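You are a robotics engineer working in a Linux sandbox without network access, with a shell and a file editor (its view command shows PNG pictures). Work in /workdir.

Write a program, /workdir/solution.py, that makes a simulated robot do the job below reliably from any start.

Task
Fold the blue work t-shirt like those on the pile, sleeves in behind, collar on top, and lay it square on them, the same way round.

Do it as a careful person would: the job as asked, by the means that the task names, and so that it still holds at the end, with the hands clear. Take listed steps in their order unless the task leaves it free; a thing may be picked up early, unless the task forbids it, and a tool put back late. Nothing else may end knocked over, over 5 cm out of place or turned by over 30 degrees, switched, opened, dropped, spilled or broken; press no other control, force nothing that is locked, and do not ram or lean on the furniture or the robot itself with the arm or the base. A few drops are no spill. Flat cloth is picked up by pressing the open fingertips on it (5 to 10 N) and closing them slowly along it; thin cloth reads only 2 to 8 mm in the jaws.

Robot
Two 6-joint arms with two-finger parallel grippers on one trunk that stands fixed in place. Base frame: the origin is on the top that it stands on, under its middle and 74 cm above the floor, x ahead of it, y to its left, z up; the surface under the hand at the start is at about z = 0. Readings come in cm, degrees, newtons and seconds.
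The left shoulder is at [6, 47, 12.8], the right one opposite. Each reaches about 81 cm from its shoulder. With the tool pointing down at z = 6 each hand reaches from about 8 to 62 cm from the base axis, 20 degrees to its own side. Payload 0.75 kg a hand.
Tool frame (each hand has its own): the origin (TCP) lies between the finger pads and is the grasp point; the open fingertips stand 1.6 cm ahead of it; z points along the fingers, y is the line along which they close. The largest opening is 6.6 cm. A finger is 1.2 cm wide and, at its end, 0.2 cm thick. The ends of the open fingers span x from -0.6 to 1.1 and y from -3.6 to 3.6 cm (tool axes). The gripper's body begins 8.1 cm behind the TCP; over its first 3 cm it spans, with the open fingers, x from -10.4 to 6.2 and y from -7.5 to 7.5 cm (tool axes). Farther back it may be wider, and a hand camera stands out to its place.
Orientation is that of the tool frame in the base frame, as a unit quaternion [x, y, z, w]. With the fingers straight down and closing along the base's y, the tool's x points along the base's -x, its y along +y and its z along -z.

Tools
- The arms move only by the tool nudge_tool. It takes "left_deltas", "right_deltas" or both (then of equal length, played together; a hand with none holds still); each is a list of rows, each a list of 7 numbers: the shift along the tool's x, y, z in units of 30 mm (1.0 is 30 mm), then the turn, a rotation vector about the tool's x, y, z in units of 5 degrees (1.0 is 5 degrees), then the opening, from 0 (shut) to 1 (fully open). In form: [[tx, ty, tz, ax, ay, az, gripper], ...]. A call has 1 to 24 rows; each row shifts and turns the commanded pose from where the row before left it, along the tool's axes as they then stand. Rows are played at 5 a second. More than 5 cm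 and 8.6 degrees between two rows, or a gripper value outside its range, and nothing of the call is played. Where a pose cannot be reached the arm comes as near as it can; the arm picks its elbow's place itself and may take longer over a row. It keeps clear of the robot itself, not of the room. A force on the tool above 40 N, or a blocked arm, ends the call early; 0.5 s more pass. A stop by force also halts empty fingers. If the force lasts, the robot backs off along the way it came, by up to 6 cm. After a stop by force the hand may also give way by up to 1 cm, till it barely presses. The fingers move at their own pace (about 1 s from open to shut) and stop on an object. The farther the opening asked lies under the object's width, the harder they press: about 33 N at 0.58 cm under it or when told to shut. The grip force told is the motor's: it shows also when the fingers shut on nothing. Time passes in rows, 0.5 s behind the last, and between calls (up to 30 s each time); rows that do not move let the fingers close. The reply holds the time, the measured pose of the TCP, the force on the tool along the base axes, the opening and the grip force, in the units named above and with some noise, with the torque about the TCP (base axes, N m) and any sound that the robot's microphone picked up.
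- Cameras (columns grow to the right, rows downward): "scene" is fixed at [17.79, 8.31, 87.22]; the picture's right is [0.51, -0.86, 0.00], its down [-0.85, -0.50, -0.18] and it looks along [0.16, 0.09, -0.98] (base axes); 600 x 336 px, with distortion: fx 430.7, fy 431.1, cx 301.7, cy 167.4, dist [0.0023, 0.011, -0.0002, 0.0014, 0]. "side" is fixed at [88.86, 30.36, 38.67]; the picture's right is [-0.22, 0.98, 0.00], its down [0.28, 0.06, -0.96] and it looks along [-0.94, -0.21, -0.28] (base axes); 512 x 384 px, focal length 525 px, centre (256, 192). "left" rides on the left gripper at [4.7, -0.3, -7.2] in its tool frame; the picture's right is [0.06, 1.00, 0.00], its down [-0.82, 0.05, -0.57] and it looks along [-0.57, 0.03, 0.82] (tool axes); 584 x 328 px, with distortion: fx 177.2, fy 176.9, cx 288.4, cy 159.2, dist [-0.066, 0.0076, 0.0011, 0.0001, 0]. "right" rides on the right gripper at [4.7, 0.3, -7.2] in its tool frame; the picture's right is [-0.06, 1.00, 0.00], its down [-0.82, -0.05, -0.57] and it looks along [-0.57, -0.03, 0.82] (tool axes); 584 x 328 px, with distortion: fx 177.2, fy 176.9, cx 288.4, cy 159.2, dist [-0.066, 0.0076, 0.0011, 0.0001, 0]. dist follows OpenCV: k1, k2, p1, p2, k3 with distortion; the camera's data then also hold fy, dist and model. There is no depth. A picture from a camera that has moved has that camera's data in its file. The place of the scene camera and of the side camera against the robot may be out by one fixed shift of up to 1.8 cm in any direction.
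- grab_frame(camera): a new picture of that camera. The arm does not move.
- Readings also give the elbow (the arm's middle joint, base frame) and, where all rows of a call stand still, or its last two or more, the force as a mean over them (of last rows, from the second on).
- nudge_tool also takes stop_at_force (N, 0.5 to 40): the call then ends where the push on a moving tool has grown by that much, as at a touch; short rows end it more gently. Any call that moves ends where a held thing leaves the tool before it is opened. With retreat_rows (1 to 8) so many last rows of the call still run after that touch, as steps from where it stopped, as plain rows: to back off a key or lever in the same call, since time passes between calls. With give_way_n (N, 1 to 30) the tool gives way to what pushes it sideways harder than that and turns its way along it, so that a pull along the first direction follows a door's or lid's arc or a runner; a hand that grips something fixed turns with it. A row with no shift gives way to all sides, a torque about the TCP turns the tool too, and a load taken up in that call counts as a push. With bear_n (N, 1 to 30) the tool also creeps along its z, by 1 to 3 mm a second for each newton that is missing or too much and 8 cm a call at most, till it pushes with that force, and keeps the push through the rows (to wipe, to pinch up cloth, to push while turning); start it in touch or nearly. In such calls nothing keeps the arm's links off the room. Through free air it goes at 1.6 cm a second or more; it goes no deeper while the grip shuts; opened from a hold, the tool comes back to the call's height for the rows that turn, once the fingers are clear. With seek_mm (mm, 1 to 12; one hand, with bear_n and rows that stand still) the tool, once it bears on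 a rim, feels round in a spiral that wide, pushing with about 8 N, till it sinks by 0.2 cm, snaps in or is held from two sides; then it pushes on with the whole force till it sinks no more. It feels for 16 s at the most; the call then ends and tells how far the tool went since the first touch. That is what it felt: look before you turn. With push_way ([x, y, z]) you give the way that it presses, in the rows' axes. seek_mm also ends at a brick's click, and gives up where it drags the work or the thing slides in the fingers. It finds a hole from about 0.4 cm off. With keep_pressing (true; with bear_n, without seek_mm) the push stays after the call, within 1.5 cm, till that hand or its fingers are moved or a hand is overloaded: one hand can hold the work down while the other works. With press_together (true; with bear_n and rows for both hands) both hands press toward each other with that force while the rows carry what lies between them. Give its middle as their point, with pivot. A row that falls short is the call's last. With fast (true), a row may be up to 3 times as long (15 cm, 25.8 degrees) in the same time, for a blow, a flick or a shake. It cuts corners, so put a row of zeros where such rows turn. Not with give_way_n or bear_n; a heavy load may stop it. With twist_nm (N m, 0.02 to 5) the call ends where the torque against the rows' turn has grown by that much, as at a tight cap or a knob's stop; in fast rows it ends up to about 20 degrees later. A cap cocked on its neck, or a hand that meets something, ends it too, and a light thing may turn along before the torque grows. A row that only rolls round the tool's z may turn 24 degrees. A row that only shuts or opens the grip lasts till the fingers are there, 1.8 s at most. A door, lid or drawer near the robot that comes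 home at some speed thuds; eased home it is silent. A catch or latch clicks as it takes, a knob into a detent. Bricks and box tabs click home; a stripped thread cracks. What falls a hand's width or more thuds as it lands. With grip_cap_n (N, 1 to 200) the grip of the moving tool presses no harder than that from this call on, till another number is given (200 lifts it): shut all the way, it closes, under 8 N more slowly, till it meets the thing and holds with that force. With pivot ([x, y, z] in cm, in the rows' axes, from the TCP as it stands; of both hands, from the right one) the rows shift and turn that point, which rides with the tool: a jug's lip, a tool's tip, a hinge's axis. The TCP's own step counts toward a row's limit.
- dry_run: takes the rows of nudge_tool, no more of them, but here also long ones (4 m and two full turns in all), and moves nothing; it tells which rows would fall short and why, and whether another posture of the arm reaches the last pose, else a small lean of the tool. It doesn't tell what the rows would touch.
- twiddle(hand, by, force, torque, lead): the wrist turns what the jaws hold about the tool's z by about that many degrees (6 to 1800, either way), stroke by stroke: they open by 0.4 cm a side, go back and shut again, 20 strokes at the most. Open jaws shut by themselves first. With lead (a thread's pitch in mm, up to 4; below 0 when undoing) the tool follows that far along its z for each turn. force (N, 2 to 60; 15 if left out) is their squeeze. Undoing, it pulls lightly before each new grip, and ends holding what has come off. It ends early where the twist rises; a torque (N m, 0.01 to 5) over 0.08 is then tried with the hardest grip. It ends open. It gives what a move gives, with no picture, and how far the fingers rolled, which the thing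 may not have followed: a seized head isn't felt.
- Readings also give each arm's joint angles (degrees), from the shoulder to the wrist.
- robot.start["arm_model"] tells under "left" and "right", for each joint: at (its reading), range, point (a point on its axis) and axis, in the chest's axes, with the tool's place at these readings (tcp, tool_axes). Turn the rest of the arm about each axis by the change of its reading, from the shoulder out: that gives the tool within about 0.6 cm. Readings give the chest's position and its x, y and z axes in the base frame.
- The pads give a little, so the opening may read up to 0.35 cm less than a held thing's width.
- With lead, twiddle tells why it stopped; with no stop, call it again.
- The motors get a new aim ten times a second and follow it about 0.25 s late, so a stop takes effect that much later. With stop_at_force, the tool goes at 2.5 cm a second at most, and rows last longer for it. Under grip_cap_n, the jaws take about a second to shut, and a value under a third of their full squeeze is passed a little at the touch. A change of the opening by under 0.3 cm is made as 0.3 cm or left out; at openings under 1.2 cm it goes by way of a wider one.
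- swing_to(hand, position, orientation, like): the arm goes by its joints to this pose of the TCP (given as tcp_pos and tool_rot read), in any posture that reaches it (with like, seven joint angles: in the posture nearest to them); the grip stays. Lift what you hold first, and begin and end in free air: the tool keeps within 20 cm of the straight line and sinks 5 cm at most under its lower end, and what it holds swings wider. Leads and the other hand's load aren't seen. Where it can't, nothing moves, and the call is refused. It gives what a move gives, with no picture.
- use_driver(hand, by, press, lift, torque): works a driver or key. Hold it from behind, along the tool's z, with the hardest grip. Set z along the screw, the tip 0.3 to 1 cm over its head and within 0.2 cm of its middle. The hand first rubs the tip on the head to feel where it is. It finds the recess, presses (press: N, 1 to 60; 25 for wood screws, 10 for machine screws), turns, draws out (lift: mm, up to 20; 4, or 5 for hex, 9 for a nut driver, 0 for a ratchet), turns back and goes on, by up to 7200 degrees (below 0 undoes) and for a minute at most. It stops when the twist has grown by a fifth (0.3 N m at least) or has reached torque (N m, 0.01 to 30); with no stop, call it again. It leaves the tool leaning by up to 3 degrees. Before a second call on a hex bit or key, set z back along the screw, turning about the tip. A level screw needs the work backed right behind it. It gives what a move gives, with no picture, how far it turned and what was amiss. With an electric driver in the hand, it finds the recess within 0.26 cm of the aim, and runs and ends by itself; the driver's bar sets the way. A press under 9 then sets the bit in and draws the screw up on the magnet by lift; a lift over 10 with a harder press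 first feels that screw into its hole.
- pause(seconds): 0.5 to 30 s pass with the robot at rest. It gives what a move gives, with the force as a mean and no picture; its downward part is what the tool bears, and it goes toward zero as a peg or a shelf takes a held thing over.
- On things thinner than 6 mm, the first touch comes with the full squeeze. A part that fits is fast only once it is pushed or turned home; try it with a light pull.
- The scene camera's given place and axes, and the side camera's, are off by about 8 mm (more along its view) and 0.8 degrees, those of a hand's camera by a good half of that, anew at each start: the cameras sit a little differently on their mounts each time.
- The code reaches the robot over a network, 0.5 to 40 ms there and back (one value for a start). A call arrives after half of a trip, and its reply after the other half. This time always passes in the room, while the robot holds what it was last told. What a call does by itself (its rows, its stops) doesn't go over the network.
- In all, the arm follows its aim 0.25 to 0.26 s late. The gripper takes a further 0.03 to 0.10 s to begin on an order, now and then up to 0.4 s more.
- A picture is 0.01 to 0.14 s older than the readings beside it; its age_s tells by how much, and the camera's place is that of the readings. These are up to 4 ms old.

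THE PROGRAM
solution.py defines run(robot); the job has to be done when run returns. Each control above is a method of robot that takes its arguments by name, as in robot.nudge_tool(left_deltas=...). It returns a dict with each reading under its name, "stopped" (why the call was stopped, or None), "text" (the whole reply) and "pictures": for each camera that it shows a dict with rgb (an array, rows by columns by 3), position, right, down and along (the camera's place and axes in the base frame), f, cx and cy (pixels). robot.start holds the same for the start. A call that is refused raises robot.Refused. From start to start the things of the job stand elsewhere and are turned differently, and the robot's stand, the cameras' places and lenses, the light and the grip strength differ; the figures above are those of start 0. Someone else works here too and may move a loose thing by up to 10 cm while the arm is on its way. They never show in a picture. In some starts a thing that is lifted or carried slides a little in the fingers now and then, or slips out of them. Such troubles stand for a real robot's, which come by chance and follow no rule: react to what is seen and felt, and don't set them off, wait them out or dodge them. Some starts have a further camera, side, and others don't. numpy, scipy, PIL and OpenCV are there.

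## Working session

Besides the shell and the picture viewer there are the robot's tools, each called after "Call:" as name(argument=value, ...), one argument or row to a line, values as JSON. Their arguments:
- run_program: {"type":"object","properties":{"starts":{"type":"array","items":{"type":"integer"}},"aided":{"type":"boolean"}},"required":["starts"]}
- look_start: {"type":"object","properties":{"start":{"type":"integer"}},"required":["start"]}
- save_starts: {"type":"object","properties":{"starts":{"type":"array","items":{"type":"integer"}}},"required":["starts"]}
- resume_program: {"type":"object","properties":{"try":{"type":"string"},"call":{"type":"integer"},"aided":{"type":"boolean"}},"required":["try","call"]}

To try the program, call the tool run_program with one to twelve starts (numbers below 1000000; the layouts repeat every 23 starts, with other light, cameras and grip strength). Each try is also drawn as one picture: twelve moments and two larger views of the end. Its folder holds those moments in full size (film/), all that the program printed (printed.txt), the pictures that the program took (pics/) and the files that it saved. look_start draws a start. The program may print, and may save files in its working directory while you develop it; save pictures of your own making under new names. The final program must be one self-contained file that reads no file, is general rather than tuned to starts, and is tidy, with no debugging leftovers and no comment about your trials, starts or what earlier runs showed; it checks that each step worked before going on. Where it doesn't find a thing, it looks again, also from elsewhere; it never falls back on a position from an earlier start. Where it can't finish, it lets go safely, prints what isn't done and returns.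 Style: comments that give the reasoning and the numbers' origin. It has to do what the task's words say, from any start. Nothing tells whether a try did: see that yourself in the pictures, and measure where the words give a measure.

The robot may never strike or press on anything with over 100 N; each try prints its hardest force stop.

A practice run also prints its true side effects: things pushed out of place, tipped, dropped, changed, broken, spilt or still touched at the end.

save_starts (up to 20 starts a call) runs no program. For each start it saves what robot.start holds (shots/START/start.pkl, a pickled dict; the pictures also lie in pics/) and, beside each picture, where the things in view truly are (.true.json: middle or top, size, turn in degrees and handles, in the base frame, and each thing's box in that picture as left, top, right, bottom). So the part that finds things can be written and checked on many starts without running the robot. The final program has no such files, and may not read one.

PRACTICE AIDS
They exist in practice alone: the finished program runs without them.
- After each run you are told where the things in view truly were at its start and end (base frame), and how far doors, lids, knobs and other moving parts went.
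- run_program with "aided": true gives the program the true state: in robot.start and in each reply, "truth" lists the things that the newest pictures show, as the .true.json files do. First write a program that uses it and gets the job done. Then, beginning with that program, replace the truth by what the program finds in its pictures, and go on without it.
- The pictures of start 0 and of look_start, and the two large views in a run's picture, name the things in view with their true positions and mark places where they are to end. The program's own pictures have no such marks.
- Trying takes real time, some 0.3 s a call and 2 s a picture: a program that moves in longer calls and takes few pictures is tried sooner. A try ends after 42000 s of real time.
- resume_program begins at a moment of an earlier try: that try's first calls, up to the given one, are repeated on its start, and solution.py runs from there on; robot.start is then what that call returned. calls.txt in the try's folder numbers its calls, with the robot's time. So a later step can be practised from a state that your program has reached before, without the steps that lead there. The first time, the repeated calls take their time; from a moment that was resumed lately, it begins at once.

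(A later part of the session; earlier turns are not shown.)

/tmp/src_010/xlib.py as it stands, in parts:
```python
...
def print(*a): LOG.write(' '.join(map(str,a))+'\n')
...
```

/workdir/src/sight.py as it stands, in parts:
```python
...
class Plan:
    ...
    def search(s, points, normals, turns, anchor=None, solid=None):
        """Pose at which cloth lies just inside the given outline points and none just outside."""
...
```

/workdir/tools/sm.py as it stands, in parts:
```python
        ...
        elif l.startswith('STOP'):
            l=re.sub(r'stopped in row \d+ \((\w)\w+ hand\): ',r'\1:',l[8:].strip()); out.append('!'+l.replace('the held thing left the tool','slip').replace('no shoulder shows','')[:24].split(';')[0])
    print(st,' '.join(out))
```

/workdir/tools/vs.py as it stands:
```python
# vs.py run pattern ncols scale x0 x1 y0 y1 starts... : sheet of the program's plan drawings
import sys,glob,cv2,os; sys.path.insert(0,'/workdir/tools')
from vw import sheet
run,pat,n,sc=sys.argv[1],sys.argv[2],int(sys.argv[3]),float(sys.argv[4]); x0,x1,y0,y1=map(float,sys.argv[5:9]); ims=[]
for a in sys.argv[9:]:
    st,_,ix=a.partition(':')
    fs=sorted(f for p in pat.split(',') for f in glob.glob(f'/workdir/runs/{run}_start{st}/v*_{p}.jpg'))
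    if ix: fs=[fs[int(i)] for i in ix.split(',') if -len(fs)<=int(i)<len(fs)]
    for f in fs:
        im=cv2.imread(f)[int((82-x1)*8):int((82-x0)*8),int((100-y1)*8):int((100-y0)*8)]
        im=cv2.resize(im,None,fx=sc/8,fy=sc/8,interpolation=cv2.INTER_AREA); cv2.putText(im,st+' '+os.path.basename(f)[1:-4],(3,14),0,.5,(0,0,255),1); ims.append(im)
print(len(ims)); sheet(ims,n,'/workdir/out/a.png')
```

Call:
run_program(
  starts=[0,1,2,3,4,5,7,8,9,12,14,16],
  aided=true,
)

```text
start 0: the program crashed; ended at 64 s after 33 calls; force stops 0; side effects: work tee is still touched; picture: runs/019_start0/film.png
truly, at the start (base frame, cm): blue work t-shirt middle [41.1, 7.0, 4.4], its own corners (two of the hem, then the upper outer ends) [[38.7, 0.5, 0.1], [48.7, 18.9, 0.8], [49.0, 8.7, 0.1], [46.2, 5.9, 0.1]], the middle of its top edge [50.9, 9.6, 0.1], 14% lying open; folded blue t-shirt middle [36.8, 60.7, 4.9], turned 93.0 degrees; folded blue t-shirt middle [35.8, 59.5, 2.9], turned 94.0 degrees; folded blue t-shirt middle [36.2, 60.4, 0.9], turned 92.0 degrees
truly, at the end (base frame, cm): blue work t-shirt middle [28.1, -2.2, 12.5], its own corners (two of the hem, then the upper outer ends) [[29.0, 5.7, 10.6], [33.9, -17.1, 32.5], [24.2, -12.4, 0.1], [43.2, -6.9, 0.1]], the middle of its top edge [22.2, 13.5, 0.1], 17% lying open
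Traceback (most recent call last):
  File "/workdir/src/job.py", line 427, in run
    views = job.fold(*job.spread(job.make_room(views)))
                      ~~~~~~~~~~^^^^^^^^^^^^^^^^^^^^^^
  File "/workdir/src/job.py", line 293, in spread
    s.lay_from_corner()
    ~~~~~~~~~~~~~~~~~^^
  File "/workdir/src/job.py", line 258, in lay_from_corner
    span = s.take_shoulder(span) if span > DIAGONAL else None
           ~~~~~~~~~~~~~~~^^^^^^
  File "/workdir/src/job.py", line 243, in take_shoulder
    a.pinch({P: place})
    ~~~~~~~^^^^^^^^^^^^
  File "/workdir/src/arms.py", line 160, in pinch
    raise Stopped('the pinch is empty')
arms.Stopped: the pinch is empty

During handling of the above exception, another exception occurred:

Traceback (most recent call last):
  File "/workdir/src/job.py", line 436, in run
    views = job.views()
  File "/workdir/src/job.py", line 92, in views
    views = s.shoot(hands)
  File "/workdir/src/job.py", line 85, in shoot
    a.go(poses, step=13)
    ~~~~^^^^^^^^^^^^^^^^
  File "/workdir/src/arms.py", line 137, in go
    raise Stopped(s.last['stopped'] or 'a row fell short')
arms.Stopped: a row fell short

start 1: the program ran to its end; ended at 205 s after 101 calls; force stops 0; side effects: tee pile was pushed out of place; work tee is still touched; picture: runs/019_start1/film.png
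truly, at the start (base frame, cm): blue work t-shirt middle [34.8, -17.4, 4.4], its own corners (two of the hem, then the upper outer ends) [[36.8, -24.1, 0.1], [34.0, -3.2, 0.8], [40.3, -11.4, 0.1], [39.7, -15.3, 0.1]], the middle of its top edge [41.3, -9.6, 0.1], 14% lying open; folded blue t-shirt middle [33.1, 23.7, 4.9], turned 82.0 degrees; folded blue t-shirt middle [31.9, 23.9, 2.9], turned 84.0 degrees; folded blue t-shirt middle [32.6, 24.4, 0.9], turned 81.0 degrees
truly, at the end (base frame, cm): blue work t-shirt middle [26.5, -17.3, 6.5], its own corners (two of the hem, then the upper outer ends) [[38.8, -27.1, 0.6], [26.6, -21.4, 0.1], [24.4, -4.3, 22.6], [24.1, -8.8, 3.0]], the middle of its top edge [34.8, -3.8, 2.2], 17% lying open; folded blue t-shirt middle [41.2, 53.3, 4.9], turned 84.0 degrees; folded blue t-shirt middle [40.0, 53.3, 2.9], turned 84.0 degrees; folded blue t-shirt middle [40.7, 53.9, 0.9], turned 81.0 degrees

start 2: the program ran to its end; ended at 203 s after 106 calls; force stops 0; side effects: tee pile was pushed out of place; picture: runs/019_start2/film.png
truly, at the start (base frame, cm): blue work t-shirt middle [21.3, 22.8, 4.4], its own corners (two of the hem, then the upper outer ends) [[23.9, 29.3, 0.1], [13.4, 11.1, 0.9], [13.3, 21.4, 0.1], [16.2, 24.1, 0.1]], the middle of its top edge [11.5, 20.5, 0.1], 14% lying open; folded blue t-shirt middle [30.1, -15.1, 4.9], turned -106.0 degrees; folded blue t-shirt middle [31.2, -14.7, 2.9], turned -105.0 degrees; folded blue t-shirt middle [30.5, -14.8, 0.9], turned -108.0 degrees
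truly, at the end (base frame, cm): blue work t-shirt middle [33.2, 19.8, 1.0], its own corners (two of the hem, then the upper outer ends) [[52.0, 10.4, 0.1], [12.2, 13.9, 0.2], [18.1, 15.4, 0.9], [54.2, 7.8, 0.1]], the middle of its top edge [26.8, 0.5, 0.2], 46% lying open; folded blue t-shirt middle [40.9, -48.0, 4.9], turned -85.0 degrees; folded blue t-shirt middle [41.2, -47.3, 2.9], turned -86.0 degrees; folded blue t-shirt middle [40.7, -48.2, 0.9], turned -89.0 degrees

start 3: the program ran to its end; ended at 203 s after 97 calls; force stops 0; side effects: tee pile was pushed out of place; work tee is still touched; picture: runs/019_start3/film.png
truly, at the start (base frame, cm): blue work t-shirt middle [23.5, 16.2, 4.4], its own corners (two of the hem, then the upper outer ends) [[25.0, 23.0, 0.1], [17.5, 3.4, 0.9], [15.8, 13.5, 0.1], [18.2, 16.6, 0.1]], the middle of its top edge [14.2, 12.4, 0.1], 14% lying open; folded blue t-shirt middle [31.0, -23.1, 4.9], turned -101.0 degrees; folded blue t-shirt middle [32.1, -23.2, 2.9], turned -100.0 degrees; folded blue t-shirt middle [31.4, -23.4, 0.9], turned -102.0 degrees
truly, at the end (base frame, cm): blue work t-shirt middle [48.1, -32.3, 21.8], its own corners (two of the hem, then the upper outer ends) [[38.7, -29.6, 0.2], [50.2, -24.4, 0.2], [41.6, -40.3, 5.7], [42.1, -33.7, 40.9]], the middle of its top edge [51.2, -38.4, 39.3], 12% lying open

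start 4: the program ran to its end; ended at 206 s after 97 calls; force stops 0; side effects: work tee is still touched; picture: runs/019_start4/film.png
truly, at the start (base frame, cm): blue work t-shirt middle [40.3, 4.9, 4.4], its own corners (two of the hem, then the upper outer ends) [[41.0, -2.0, 0.1], [41.9, 18.9, 0.8], [46.7, 9.9, 0.1], [45.4, 6.1, 0.1]], the middle of its top edge [48.0, 11.4, 0.1], 14% lying open; folded blue t-shirt middle [37.0, 54.0, 4.9], turned 95.0 degrees; folded blue t-shirt middle [36.0, 52.6, 2.9], turned 96.0 degrees
truly, at the end (base frame, cm): blue work t-shirt middle [37.9, 16.2, 27.9], its own corners (two of the hem, then the upper outer ends) [[30.5, 20.4, 45.0], [36.3, 21.8, 22.8], [39.3, 9.8, 0.1], [32.2, 19.6, 27.0]], the middle of its top edge [32.3, 11.4, 12.1], 9% lying open

start 5: the program ran to its end; ended at 211 s after 101 calls; force stops 0; side effects: tee pile was pushed out of place; work tee is still touched; picture: runs/019_start5/film.png
truly, at the start (base frame, cm): blue work t-shirt middle [39.6, -20.9, 4.4], its own corners (two of the hem, then the upper outer ends) [[37.7, -27.6, 0.1], [46.3, -8.4, 0.8], [47.4, -18.6, 0.1], [44.8, -21.6, 0.1]], the middle of its top edge [49.1, -17.6, 0.1], 14% lying open; folded blue t-shirt middle [31.1, 20.2, 4.9], turned 78.0 degrees; folded blue t-shirt middle [30.0, 20.1, 2.9], turned 79.0 degrees; folded blue t-shirt middle [30.7, 20.3, 0.9], turned 76.0 degrees
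truly, at the end (base frame, cm): blue work t-shirt middle [67.1, 30.7, -39.4], its own corners (two of the hem, then the upper outer ends) [[60.6, 34.0, -34.1], [66.9, 34.4, 2.2], [63.8, 32.2, -52.2], [71.6, 25.2, -69.8]], the middle of its top edge [73.5, 31.5, -66.8], 8% lying open; folded blue t-shirt middle [40.3, 51.7, 2.9], turned 86.0 degrees; folded blue t-shirt middle [41.0, 52.6, 0.9], turned 84.0 degrees; folded blue t-shirt middle [41.5, 52.1, 4.9], turned 86.0 degrees

start 7: the program ran to its end; ended at 172 s after 105 calls; force stops 0; side effects: work tee on the floor; tee pile was pushed out of place; picture: runs/019_start7/film.png
truly, at the start (base frame, cm): blue work t-shirt middle [35.7, -14.6, 4.4], its own corners (two of the hem, then the upper outer ends) [[37.1, -21.4, 0.1], [35.9, -0.4, 0.8], [41.6, -9.0, 0.1], [40.7, -12.8, 0.1]], the middle of its top edge [42.7, -7.3, 0.1], 14% lying open; folded blue t-shirt middle [35.5, 34.5, 4.9], turned 102.0 degrees; folded blue t-shirt middle [34.7, 33.7, 2.9], turned 103.0 degrees; folded blue t-shirt middle [35.1, 34.1, 0.9], turned 100.0 degrees
truly, at the end (base frame, cm): blue work t-shirt middle [65.2, -33.1, -72.3], its own corners (two of the hem, then the upper outer ends) [[68.1, -49.8, -71.5], [73.8, -23.1, -73.7], [63.4, -16.2, -73.9], [73.3, -23.3, -73.9]], the middle of its top edge [53.1, -20.3, -73.7], 23% lying open; folded blue t-shirt middle [40.2, 54.1, 4.9], turned 93.0 degrees; folded blue t-shirt middle [39.0, 53.4, 2.9], turned 92.0 degrees; folded blue t-shirt middle [39.4, 54.3, 0.9], turned 90.0 degrees
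Not done

start 8: the program crashed; ended at 108 s after 58 calls; force stops 1, the hardest at 40 N; side effects: tee pile was pushed out of place; picture: runs/019_start8/film.png
truly, at the start (base frame, cm): blue work t-shirt middle [28.5, -20.9, 4.4], its own corners (two of the hem, then the upper outer ends) [[26.8, -27.7, 0.1], [34.8, -8.3, 0.9], [36.2, -18.4, 0.1], [33.8, -21.5, 0.1]], the middle of its top edge [37.9, -17.4, 0.1], 14% lying open; folded blue t-shirt middle [28.7, 15.9, 4.9], turned 82.0 degrees; folded blue t-shirt middle [27.5, 16.1, 2.9], turned 83.0 degrees; folded blue t-shirt middle [28.2, 16.6, 0.9], turned 81.0 degrees
truly, at the end (base frame, cm): blue work t-shirt middle [34.7, -14.6, 3.1], its own corners (two of the hem, then the upper outer ends) [[39.8, -8.9, 2.9], [31.4, -12.2, 7.0], [41.3, -12.8, 1.9], [49.6, -3.4, 1.1]], the middle of its top edge [38.9, -6.1, 0.6], 18% lying open
Traceback (most recent call last):
  File "/workdir/src/job.py", line 427, in run
    views = job.fold(*job.spread(job.make_room(views)))
                      ~~~~~~~~~~^^^^^^^^^^^^^^^^^^^^^^
  File "/workdir/src/job.py", line 293, in spread
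    s.lay_from_corner()
    ~~~~~~~~~~~~~~~~~^^
  File "/workdir/src/job.py", line 258, in lay_from_corner
    span = s.take_shoulder(span) if span > DIAGONAL else None
           ~~~~~~~~~~~~~~~^^^^^^
  File "/workdir/src/job.py", line 243, in take_shoulder
    a.pinch({P: place})
    ~~~~~~~^^^^^^^^^^^^
  File "/workdir/src/arms.py", line 160, in pinch
    raise Stopped('the pinch is empty')
arms.Stopped: the pinch is empty

During handling of the above exception, another exception occurred:

Traceback (most recent call last):
  File "/workdir/src/job.py", line 436, in run
    views = job.views()
  File "/workdir/src/job.py", line 92, in views
    views = s.shoot(hands)
  File "/workdir/src/job.py", line 85, in shoot
    a.go(poses, step=13)
    ~~~~^^^^^^^^^^^^^^^^
  File "/workdir/src/arms.py", line 137, in go
    raise Stopped(s.last['stopped'] or 'a row fell short')
arms.Stopped: stopped in row 2 (left hand): the force on the tool passed its limit at 40 N (the readings are from after the stop); the commanded pose is now the measured one

start 9: the program ran to its end; ended at 200 s after 93 calls; force stops 0; side effects: tee pile was pushed out of place; work tee is still touched; picture: runs/019_start9/film.png
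truly, at the start (base frame, cm): blue work t-shirt middle [36.6, -12.4, 4.4], its own corners (two of the hem, then the upper outer ends) [[37.0, -19.4, 0.1], [39.0, 1.5, 0.8], [43.3, -7.8, 0.1], [41.8, -11.5, 0.1]], the middle of its top edge [44.7, -6.3, 0.1], 14% lying open; folded blue t-shirt middle [30.0, 20.6, 4.9], turned 73.0 degrees; folded blue t-shirt middle [28.9, 20.1, 2.9], turned 74.0 degrees; folded blue t-shirt middle [29.7, 20.3, 0.9], turned 72.0 degrees
truly, at the end (base frame, cm): blue work t-shirt middle [68.0, 30.4, -37.7], its own corners (two of the hem, then the upper outer ends) [[64.9, 35.2, 3.0], [65.4, 28.7, -35.8], [70.8, 28.1, -70.7], [67.9, 34.4, -48.9]], the middle of its top edge [70.4, 30.0, -63.4], 7% lying open; folded blue t-shirt middle [38.1, 51.2, 2.9], turned 94.0 degrees; folded blue t-shirt middle [38.5, 52.1, 0.9], turned 92.0 degrees; folded blue t-shirt middle [39.0, 52.3, 4.9], turned 93.0 degrees

start 12: the program ran to its end; ended at 242 s after 129 calls; force stops 0; side effects: tee pile was pushed out of place; work tee is still touched; picture: runs/019_start12/film.png
truly, at the start (base frame, cm): blue work t-shirt middle [24.9, 26.9, 4.4], its own corners (two of the hem, then the upper outer ends) [[23.2, 33.7, 0.1], [25.1, 12.8, 0.8], [19.2, 21.1, 0.1], [20.0, 25.0, 0.1]], the middle of its top edge [18.2, 19.4, 0.1], 13% lying open; folded blue t-shirt middle [27.1, -13.5, 4.9], turned -92.0 degrees; folded blue t-shirt middle [28.4, -13.0, 2.9], turned -91.0 degrees; folded blue t-shirt middle [27.8, -13.9, 0.9], turned -94.0 degrees
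truly, at the end (base frame, cm): blue work t-shirt middle [48.4, 36.7, 18.5], its own corners (two of the hem, then the upper outer ends) [[46.2, 24.3, 0.2], [40.2, 31.0, 1.8], [46.4, 38.5, 36.1], [46.9, 43.8, 1.5]], the middle of its top edge [42.3, 36.9, 37.6], 12% lying open

start 14: the program ran to its end; ended at 211 s after 114 calls; force stops 0; side effects: tee pile was pushed out of place; work tee is still touched; picture: runs/019_start14/film.png
truly, at the start (base frame, cm): blue work t-shirt middle [22.0, 23.3, 4.4], its own corners (two of the hem, then the upper outer ends) [[22.9, 30.2, 0.1], [17.1, 10.1, 0.8], [14.6, 20.0, 0.1], [16.7, 23.3, 0.1]], the middle of its top edge [13.0, 18.7, 0.1], 14% lying open; folded blue t-shirt middle [28.6, -18.3, 4.9], turned -93.0 degrees; folded blue t-shirt middle [29.8, -18.0, 2.9], turned -92.0 degrees; folded blue t-shirt middle [29.2, -18.9, 0.9], turned -95.0 degrees
truly, at the end (base frame, cm): blue work t-shirt middle [32.0, 16.0, 3.7], its own corners (two of the hem, then the upper outer ends) [[54.9, 9.2, 0.5], [16.3, 7.0, 0.2], [13.5, 12.3, 0.2], [53.3, 4.6, 0.1]], the middle of its top edge [24.3, 0.5, 14.7], 41% lying open; folded blue t-shirt middle [39.0, -48.0, 4.9], turned -94.0 degrees; folded blue t-shirt middle [39.4, -47.1, 2.9], turned -90.0 degrees; folded blue t-shirt middle [39.0, -47.8, 0.9], turned -92.0 degrees

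start 16: the program crashed; ended at 200 s after 93 calls; force stops 0; side effects: work tee is still touched; picture: runs/019_start16/film.png
truly, at the start (base frame, cm): blue work t-shirt middle [35.9, 14.9, 4.4], its own corners (two of the hem, then the upper outer ends) [[36.8, 7.9, 0.1], [37.2, 28.9, 0.8], [42.2, 20.0, 0.1], [41.0, 16.2, 0.1]], the middle of its top edge [43.4, 21.6, 0.1], 14% lying open; folded blue t-shirt middle [36.4, 63.4, 4.9], turned 89.0 degrees; folded blue t-shirt middle [35.3, 62.7, 2.9], turned 91.0 degrees
truly, at the end (base frame, cm): blue work t-shirt middle [29.9, -2.7, 15.2], its own corners (two of the hem, then the upper outer ends) [[29.8, -13.9, 14.0], [31.1, -16.6, 37.7], [28.8, -5.1, 0.8], [37.9, -8.7, 0.3]], the middle of its top edge [25.7, 8.0, 0.2], 15% lying open
Traceback (most recent call last):
  File "/workdir/src/job.py", line 427, in run
    views = job.fold(*job.spread(job.make_room(views)))
                      ~~~~~~~~~~^^^^^^^^^^^^^^^^^^^^^^
  File "/workdir/src/job.py", line 293, in spread
    s.lay_from_corner()
    ~~~~~~~~~~~~~~~~~^^
  File "/workdir/src/job.py", line 258, in lay_from_corner
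    span = s.take_shoulder(span) if span > DIAGONAL else None
           ~~~~~~~~~~~~~~~^^^^^^
  File "/workdir/src/job.py", line 243, in take_shoulder
    a.pinch({P: place})
    ~~~~~~~^^^^^^^^^^^^
  File "/workdir/src/arms.py", line 160, in pinch
    raise Stopped('the pinch is empty')
arms.Stopped: the pinch is empty

During handling of the above exception, another exception occurred:

Traceback (most recent call last):
  File "/workdir/src/job.py", line 436, in run
    views = job.views()
  File "/workdir/src/job.py", line 92, in views
    views = s.shoot(hands)
  File "/workdir/src/job.py", line 85, in shoot
    a.go(poses, step=13)
    ~~~~^^^^^^^^^^^^^^^^
  File "/workdir/src/arms.py", line 137, in go
    raise Stopped(s.last['stopped'] or 'a row fell short')
arms.Stopped: a row fell short
```

```bash
cd /workdir; cat > tools/st.py <<'E'
# st.py run starts: one line of events per start
import sys,re
for st in sys.argv[2:]:
    out=[];t=0
    for l in open(f'/workdir/runs/{sys.argv[1]}_start{st}/log.txt'):
        m=re.match(r't=([\d.]+)',l)
        if m: t=float(m[1]); continue
        if m:=re.search(r'# span ([\d.]+)',l): out.append('s'+m[1].split('.')[0])
        elif m:=re.search(r"# \d+ lobe\d.*'share': ([\d.]+)",l): out.append('L'+m[1])
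        elif m:=re.search(r"# \d+ laid.*'shares': (\[[^]]*\]), 'ink': (\[[^]]*\]), 'near': (\[[^]]*\])",l): out.append(f'LAID@{t:.0f}'+''.join(m.groups()).replace(' ',''))
        elif m:=re.search(r"# \d+ (\w+)",l):
            if m[1] not in('hang','above','reverse','down','end'): out.append(m[1]+(f'@{t:.0f}' if m[1] in('heap','doubled','done') else ''))
        elif l.startswith('STOPPED'): out.append('!['+re.sub(r'stopped in row \d+ ','',l[8:].strip())[:42]+']')
        elif '# shove' in l: out.append('p')
    print(st,' '.join(out),f'END@{t:.0f}\n')
E
python3 tools/st.py 019 0 1 2 3 4 5 7 8 9 12 14 16
```

```text
0 heap@4 tail s74 L0.94 L0.9 ![the pinch is empty] ![in recover a row fell short] END@64

1 p heap@17 tail s69 L0.88 L0.31 ![the pinch is empty] ![in recover a row fell short] heap@77 tail s76 L0.0 L0.0 L0.0 L0.0 L0.0 L0.0 tail tail s68 L0.94 L0.84 ![the pinch is empty] heap@197 ![dev cap] END@205

2 p p heap@27 tail s74 L0.98 L0.15 s55 LAID@89[0.97,0.97][1.11,-17.7][-19.2,-20.7] tuck doubled@114 doubled@129 p p p ready ![a row fell short] p p p LAID@203[0.0,0.81][][-1.0,-0.0] ![dev cap] END@203

3 p p heap@27 tail s74 L0.82 L0.54 L0.82 L0.52 L0.82 L0.66 tail s73 L0.38 L0.98 s55 LAID@134[0.0,0.99][][-23.6,0.0] heap@134 tail s74 L0.54 L0.8 L0.76 L0.86 s65 ![dev cap] END@203

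4 heap@3 tail s73 L0.79 L0.85 L0.65 L0.83 L0.61 L0.81 tail s69 L0.26 L0.46 L0.25 L0.26 L0.19 L0.44 tail tail s73 L0.85 L0.81 ![the pinch is empty] ![in recover a row fell short] heap@173 tail tail s55 ![dev cap] END@206

5 p p heap@26 tail s74 L0.9 L0.67 ![the pinch is empty] heap@92 tail s75 L0.89 L0.95 ![the pinch is empty] ![in recover a row fell short] heap@152 tail s75 L0.59 L0.88 ![the pinch is empty] END@211

7 p p heap@26 tail s75 L0.9 L0.81 ![the pinch is empty] heap@88 tail tail s60 tail s76 L0.34 L0.97 ![(right hand): the held thing left the tool] heap@166 ![no corner of the shirt is in reach] heap@166 ![no corner of the shirt is in reach] heap@166 ![no corner of the shirt is in reach] heap@166 ![no corner of the shirt is in reach] heap@166 ![no corner of the shirt is in reach] heap@166 ![no corner of the shirt is in reach] END@166

8 p p p p heap@44 tail s75 L0.99 L0.16 ![the pinch is empty] ![in recover a row fell short] END@108

9 p heap@15 tail s74 L0.94 L0.31 ![the pinch is empty] ![in recover a row fell short] heap@75 tail s73 L0.27 L0.78 L0.23 L0.83 L0.28 L0.84 tail s75 L0.84 L0.64 L0.87 L0.55 ![the pinch is empty] END@200

12 p p heap@28 tail s74 L0.97 L0.9 s55 LAID@90[0.98,1.0][-0.52,-17.54][-19.4,-20.9] tuck doubled@110 doubled@120 p p p ready ![a row fell short] p p p heap@192 tail s74 L0.72 L0.98 s63 ![dev cap] END@242

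14 p p heap@24 tail s74 L0.99 L0.36 s54 LAID@81[1.0,0.96][-0.43,-18.25][-20.4,-20.9] tuck doubled@104 doubled@119 p p p p ready ![a row fell short] p p p LAID@199[0.0,0.79][][-6.9,0.0] heap@199 ![dev cap] END@211

16 heap@4 tail s75 L0.95 L0.65 ![the pinch is empty] heap@68 tail s74 L0.73 L0.91 ![the pinch is empty] heap@136 tail s75 L0.88 L0.98 ![the pinch is empty] ![in recover a row fell short] END@200
```

```bash
cd /workdir; python3 tools/vs.py 019 lobe1,lobe2 6 3.2 -5 80 -50 50 0 1:0,1 5:0,1,2,3 8 9:0,1 2 14 16:0,1,2,3 7:0,1; grep -v truth runs/019_start8/log.txt | sed -n '/lobe1/,$p' | cut -c1-230; grep -v truth runs/019_start2/log.txt | sed -n '/ready/,/STOPPED/p' | cut -c1-330
```

```text
22
  # 7 lobe1 {'pose': [37.6, 10.71, 45.7], 'share': 0.99} area 1156 dots [[30.7, -6.6]]
  # 7 lobe2 {'pose': [43.02, 29.53, 39.03], 'share': 0.16} area 1156 dots [[34.1, 13.2]]
t=81.2 w=831 n=7 P[61.7, 31.5, 18.0, -39.8] t11 e[0.3, -0.0, -2.1] F[3.0, -0.0, -5.0] o2.94
t=86.2 w=903 n=17 P[30.7, -6.6, 1.0, -24.3] t4 e[-1.0, -0.7, 0.7] F[5.0, -20.0, 12.0] o0.0
t=87.7 w=921 n=5 P[30.5, -6.5, 3.0, -24.3] t4 e[0.0, 0.2, -0.6] F[-9.0, 20.0, -1.0] o2.99
t=91.7 w=965 n=12 P[30.7, -6.6, 0.8, -24.3] t4 e[-0.8, -1.1, 1.0] F[-1.0, -5.0, 9.0] o0.0
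t=93.2 w=982 n=5 P[30.5, -6.5, 2.8, -24.3] t4 e[0.1, -0.0, -1.0] F[0.0, -3.0, 1.0] o3.04
t=97.2 w=1022 n=12 P[30.7, -6.6, 0.7, -24.3] t4 e[-0.7, -1.1, 1.1] F[3.0, -15.0, 12.0] o0.0
t=98.7 w=1038 n=5 P[30.5, -6.5, 2.7, -24.3] t4 e[0.2, 0.3, -0.7] F[-10.0, 21.0, 0.0] o2.99
STOPPED the pinch is empty
t=100.9 w=1060 n=8 P[30.3, -6.4, 16.0, -24.3] t12 e[0.2, 0.1, -2.2] F[1.0, -2.0, -5.0] o2.99
t=106.3 w=1154 n=26 N[30.6, -14.0, 22.3, 53.3] t0 e[0.3, -0.2, -0.4] F[9.0, 10.0, 8.0] o0.18
t=107.2 w=1174 n=26 N[30.0, -14.0, 12.0, 54.0] t0 e[1.5, -0.6, 3.6] F[6.0, 2.0, 36.0] o0.18
    >> ['right hand out of reach, approached as far as the arm can: row 2 (row 2: the arm would meet the other arm; short by 0.8 cm and 0.0 degrees)', 'the left wrist leant on something, up to 13 N']
STOPPED in recover a row fell short
t=108.1 w=1192 n=5 P[30.0, 50.0, 40.0, -90.0] t4 e[-0.2, -54.6, -31.1] F[-5.0, 10.0, -3.0] o3.69 N[30.0, -50.0, 40.0, 90.0] t4 e[1.0, 34.5, -25.3] F[-6.0, -7.0, -2.0] o2.63
    >> ['stopped in row 2 (left hand): the force on the tool passed its limit at 40 N (the readings are from after the stop); the commanded pose is now the measured one']
  # 12 ready {'pose': [28.51, 0.48, 9.39], 'pile': [36.81, 23.44, -3.03], 'ink': [1.01, -0.74]} area 2414 dots [[15.5, -12.8], [19.4, -36.6]]
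t=164.8 w=2024 n=20 P[15.5, -12.8, 1.2, -80.6] t8 e[-0.0, -0.3, 2.2] F[-0.0, -4.0, 4.0] o6.31 N[19.4, -36.6, 1.6, 99.4] t8 e[0.2, 0.1, 4.6] F[1.0, 2.0, 4.0] o6.31
    >> ["left hand out of reach, approached as far as the arm can: row 9 (row 9: the arm would meet the robot's body; short by 1.4 cm and 0.0 degrees)"]
STOPPED a row fell short
```

View /workdir/out/a.png

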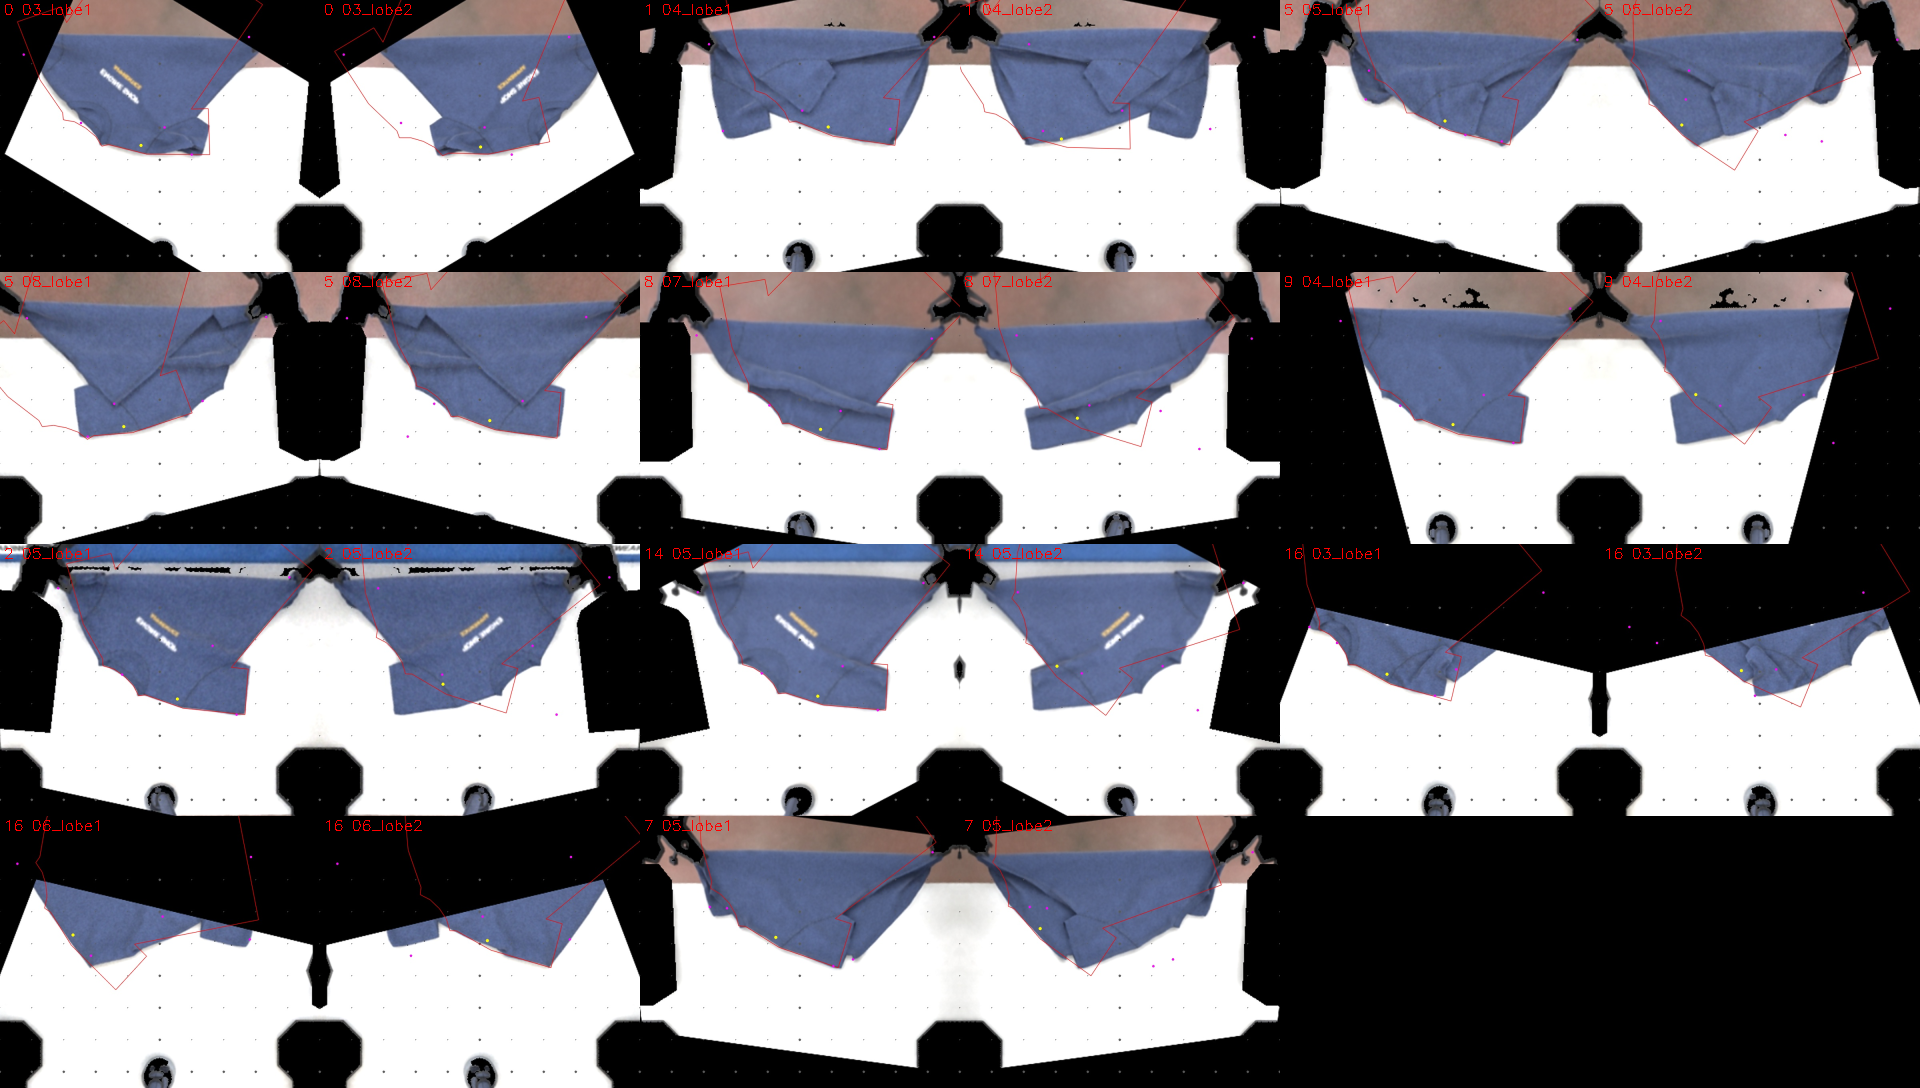

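```bash
cd /workdir; python3 tools/vs.py 019 laid,doubled 4 4.6 -8 80 -52 52 2:0,1,2 3:0 12 14:0,1,2; cp out/a.png out/b.png; for s in 2 12 14; do grep -E "doubled|ready|tuck|>>" runs/019_start$s/log.txt | cut -c1-260; done; grep -v truth runs/019_start7/log.txt | tail -32 | head -10 | cut -c1-200
```

```text
10
  # 6 tuck {} area 2760 dots [[10.6, -6.8], [50.3, -9.2]]
  # 8 doubled {'pose': [30.56, 7.09, -2.84], 'top': [-2.67, 0.42], 'turn': 6.02, 'share': 0.97, 'length': 37.36, 'left': [-24.1, -23.0, -20.6], 'right': [26.4, 27.3, 23.8]} area 1644 dots []
  # 9 doubled {'pose': [28.56, 0.51, 9.39], 'top': [-2.8, 0.75], 'turn': 7.82, 'share': 1.0, 'length': 37.29, 'left': [-22.4, -21.6, -18.6], 'right': [25.2, 25.9, 22.5]} area 1571 dots []
  # 12 ready {'pose': [28.51, 0.48, 9.39], 'pile': [36.81, 23.44, -3.03], 'ink': [1.01, -0.74]} area 2414 dots [[15.5, -12.8], [19.4, -36.6]]
    >> ["left hand out of reach, approached as far as the arm can: row 9 (row 9: the arm would meet the robot's body; short by 1.4 cm and 0.0 degrees)"]
  # 6 tuck {} area 2814 dots [[10.5, -4.3], [49.9, -6.8]]
  # 8 doubled {'pose': [30.9, 7.53, -5.7], 'top': [-2.31, -0.43], 'turn': 8.2, 'share': 0.97, 'length': 37.11, 'left': [-20.8, -20.9, -19.1], 'right': [30.4, 29.0, 25.3]} area 1613 dots []
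  # 9 doubled {'pose': [29.24, -0.04, 6.53], 'top': [0.06, -0.18], 'turn': 6.87, 'share': 0.83, 'length': 36.85, 'left': [-17.9, -18.8, -17.7], 'right': [28.2, 25.8, 23.7]} area 1483 dots []
  # 12 ready {'pose': [29.33, -0.04, 6.53], 'pile': [35.97, 21.29, 1.39], 'ink': [0.64, -0.77]} area 2369 dots [[15.7, -12.7], [18.4, -36.2]]
    >> ["left hand out of reach, approached as far as the arm can: row 9 (row 9: the arm would meet the robot's body; short by 2.3 cm and 0.0 degrees)"]
  # 6 tuck {} area 2759 dots [[10.3, -5.6], [50.6, -8.7]]
  # 8 doubled {'pose': [32.99, 6.59, -7.85], 'top': [-3.96, 0.45], 'turn': 10.82, 'share': 0.97, 'length': 35.98, 'left': [-22.7, -28.1, -23.9], 'right': [27.1, 28.6, 24.6]} area 1721 dots []
  # 9 doubled {'pose': [30.71, 1.2, 5.06], 'top': [-2.72, 0.55], 'turn': 8.56, 'share': 0.92, 'length': 37.08, 'left': [-21.8, -26.7, -20.1], 'right': [25.7, 27.2, 23.4]} area 1681 dots []
  # 13 ready {'pose': [30.71, 1.23, 5.06], 'pile': [38.14, 22.34, 1.33], 'ink': [0.62, -0.4]} area 2523 dots [[16.7, -11.0], [18.8, -34.8]]
    >> ["left hand out of reach, approached as far as the arm can: row 10 (row 10: the arm would meet the robot's body; short by 1.3 cm and 0.0 degrees)"]
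t=150.2 w=2126 n=1 P[36.0, 36.5, 52.0, -26.6] t44 e[0.1, 0.0, -0.1] F[6.0, -3.0, 12.0] o0.2 N[36.0, -26.5, 52.0, 39.8] t49 e[0.3, -0.1, -0.6] F[3.0, 3.0, -2.0] o0.36
t=150.9 w=2135 n=1 P[36.0, 38.8, 52.0, -26.6] t43 e[0.2, 0.1, -0.4] F[3.0, -3.0, -4.0] o0.2 N[36.0, -28.8, 52.0, 39.8] t48 e[0.3, -0.2, -0.7] F[2.0, 3.0, -3.0] o0.36
t=151.7 w=2143 n=1 P[36.0, 41.0, 52.0, -26.6] t42 e[0.1, 0.2, -0.2] F[7.0, -3.0, 11.0] o0.2 N[36.0, -31.0, 52.0, 39.8] t46 e[0.2, -0.3, -0.6] F[3.0, 4.0, -1.0] o0.36
t=152.5 w=2153 n=1 P[36.0, 43.2, 52.0, -26.6] t42 e[-0.0, 0.0, -0.3] F[0.0, -3.0, -7.0] o0.2 N[36.0, -33.2, 52.0, 39.8] t45 e[0.2, -0.1, -0.7] F[-0.0, 3.0, -10.0] o0.36
  # span 76.7
t=156.8 w=2207 n=19 P[66.1, 44.3, 6.0, -26.6] t14 e[-0.5, -0.8, -0.4] F[-18.0, -1.0, 0.0] o0.2 N[66.1, -32.3, 6.0, 39.8] t19 e[-0.8, 0.5, -0.6] F[-20.0, -4.0, -0.0] o0.36
  # 10 lobe1 {'pose': [53.96, 26.86, 5.42], 'share': 0.34} area 1388 dots [[37.5, 18.2]]
  # 10 lobe2 {'pose': [40.15, 20.49, 43.3], 'share': 0.97} area 1388 dots [[32.5, 3.5]]
t=160.7 w=2259 n=7 P[66.1, 32.3, 18.0, -39.8] t22 e[-0.2, 0.2, -3.9] F[-18.0, 4.0, -6.0] o2.96
    >> ['stopped in row 7 (right hand): the held thing left the tool; the commanded pose is now the measured one']
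```

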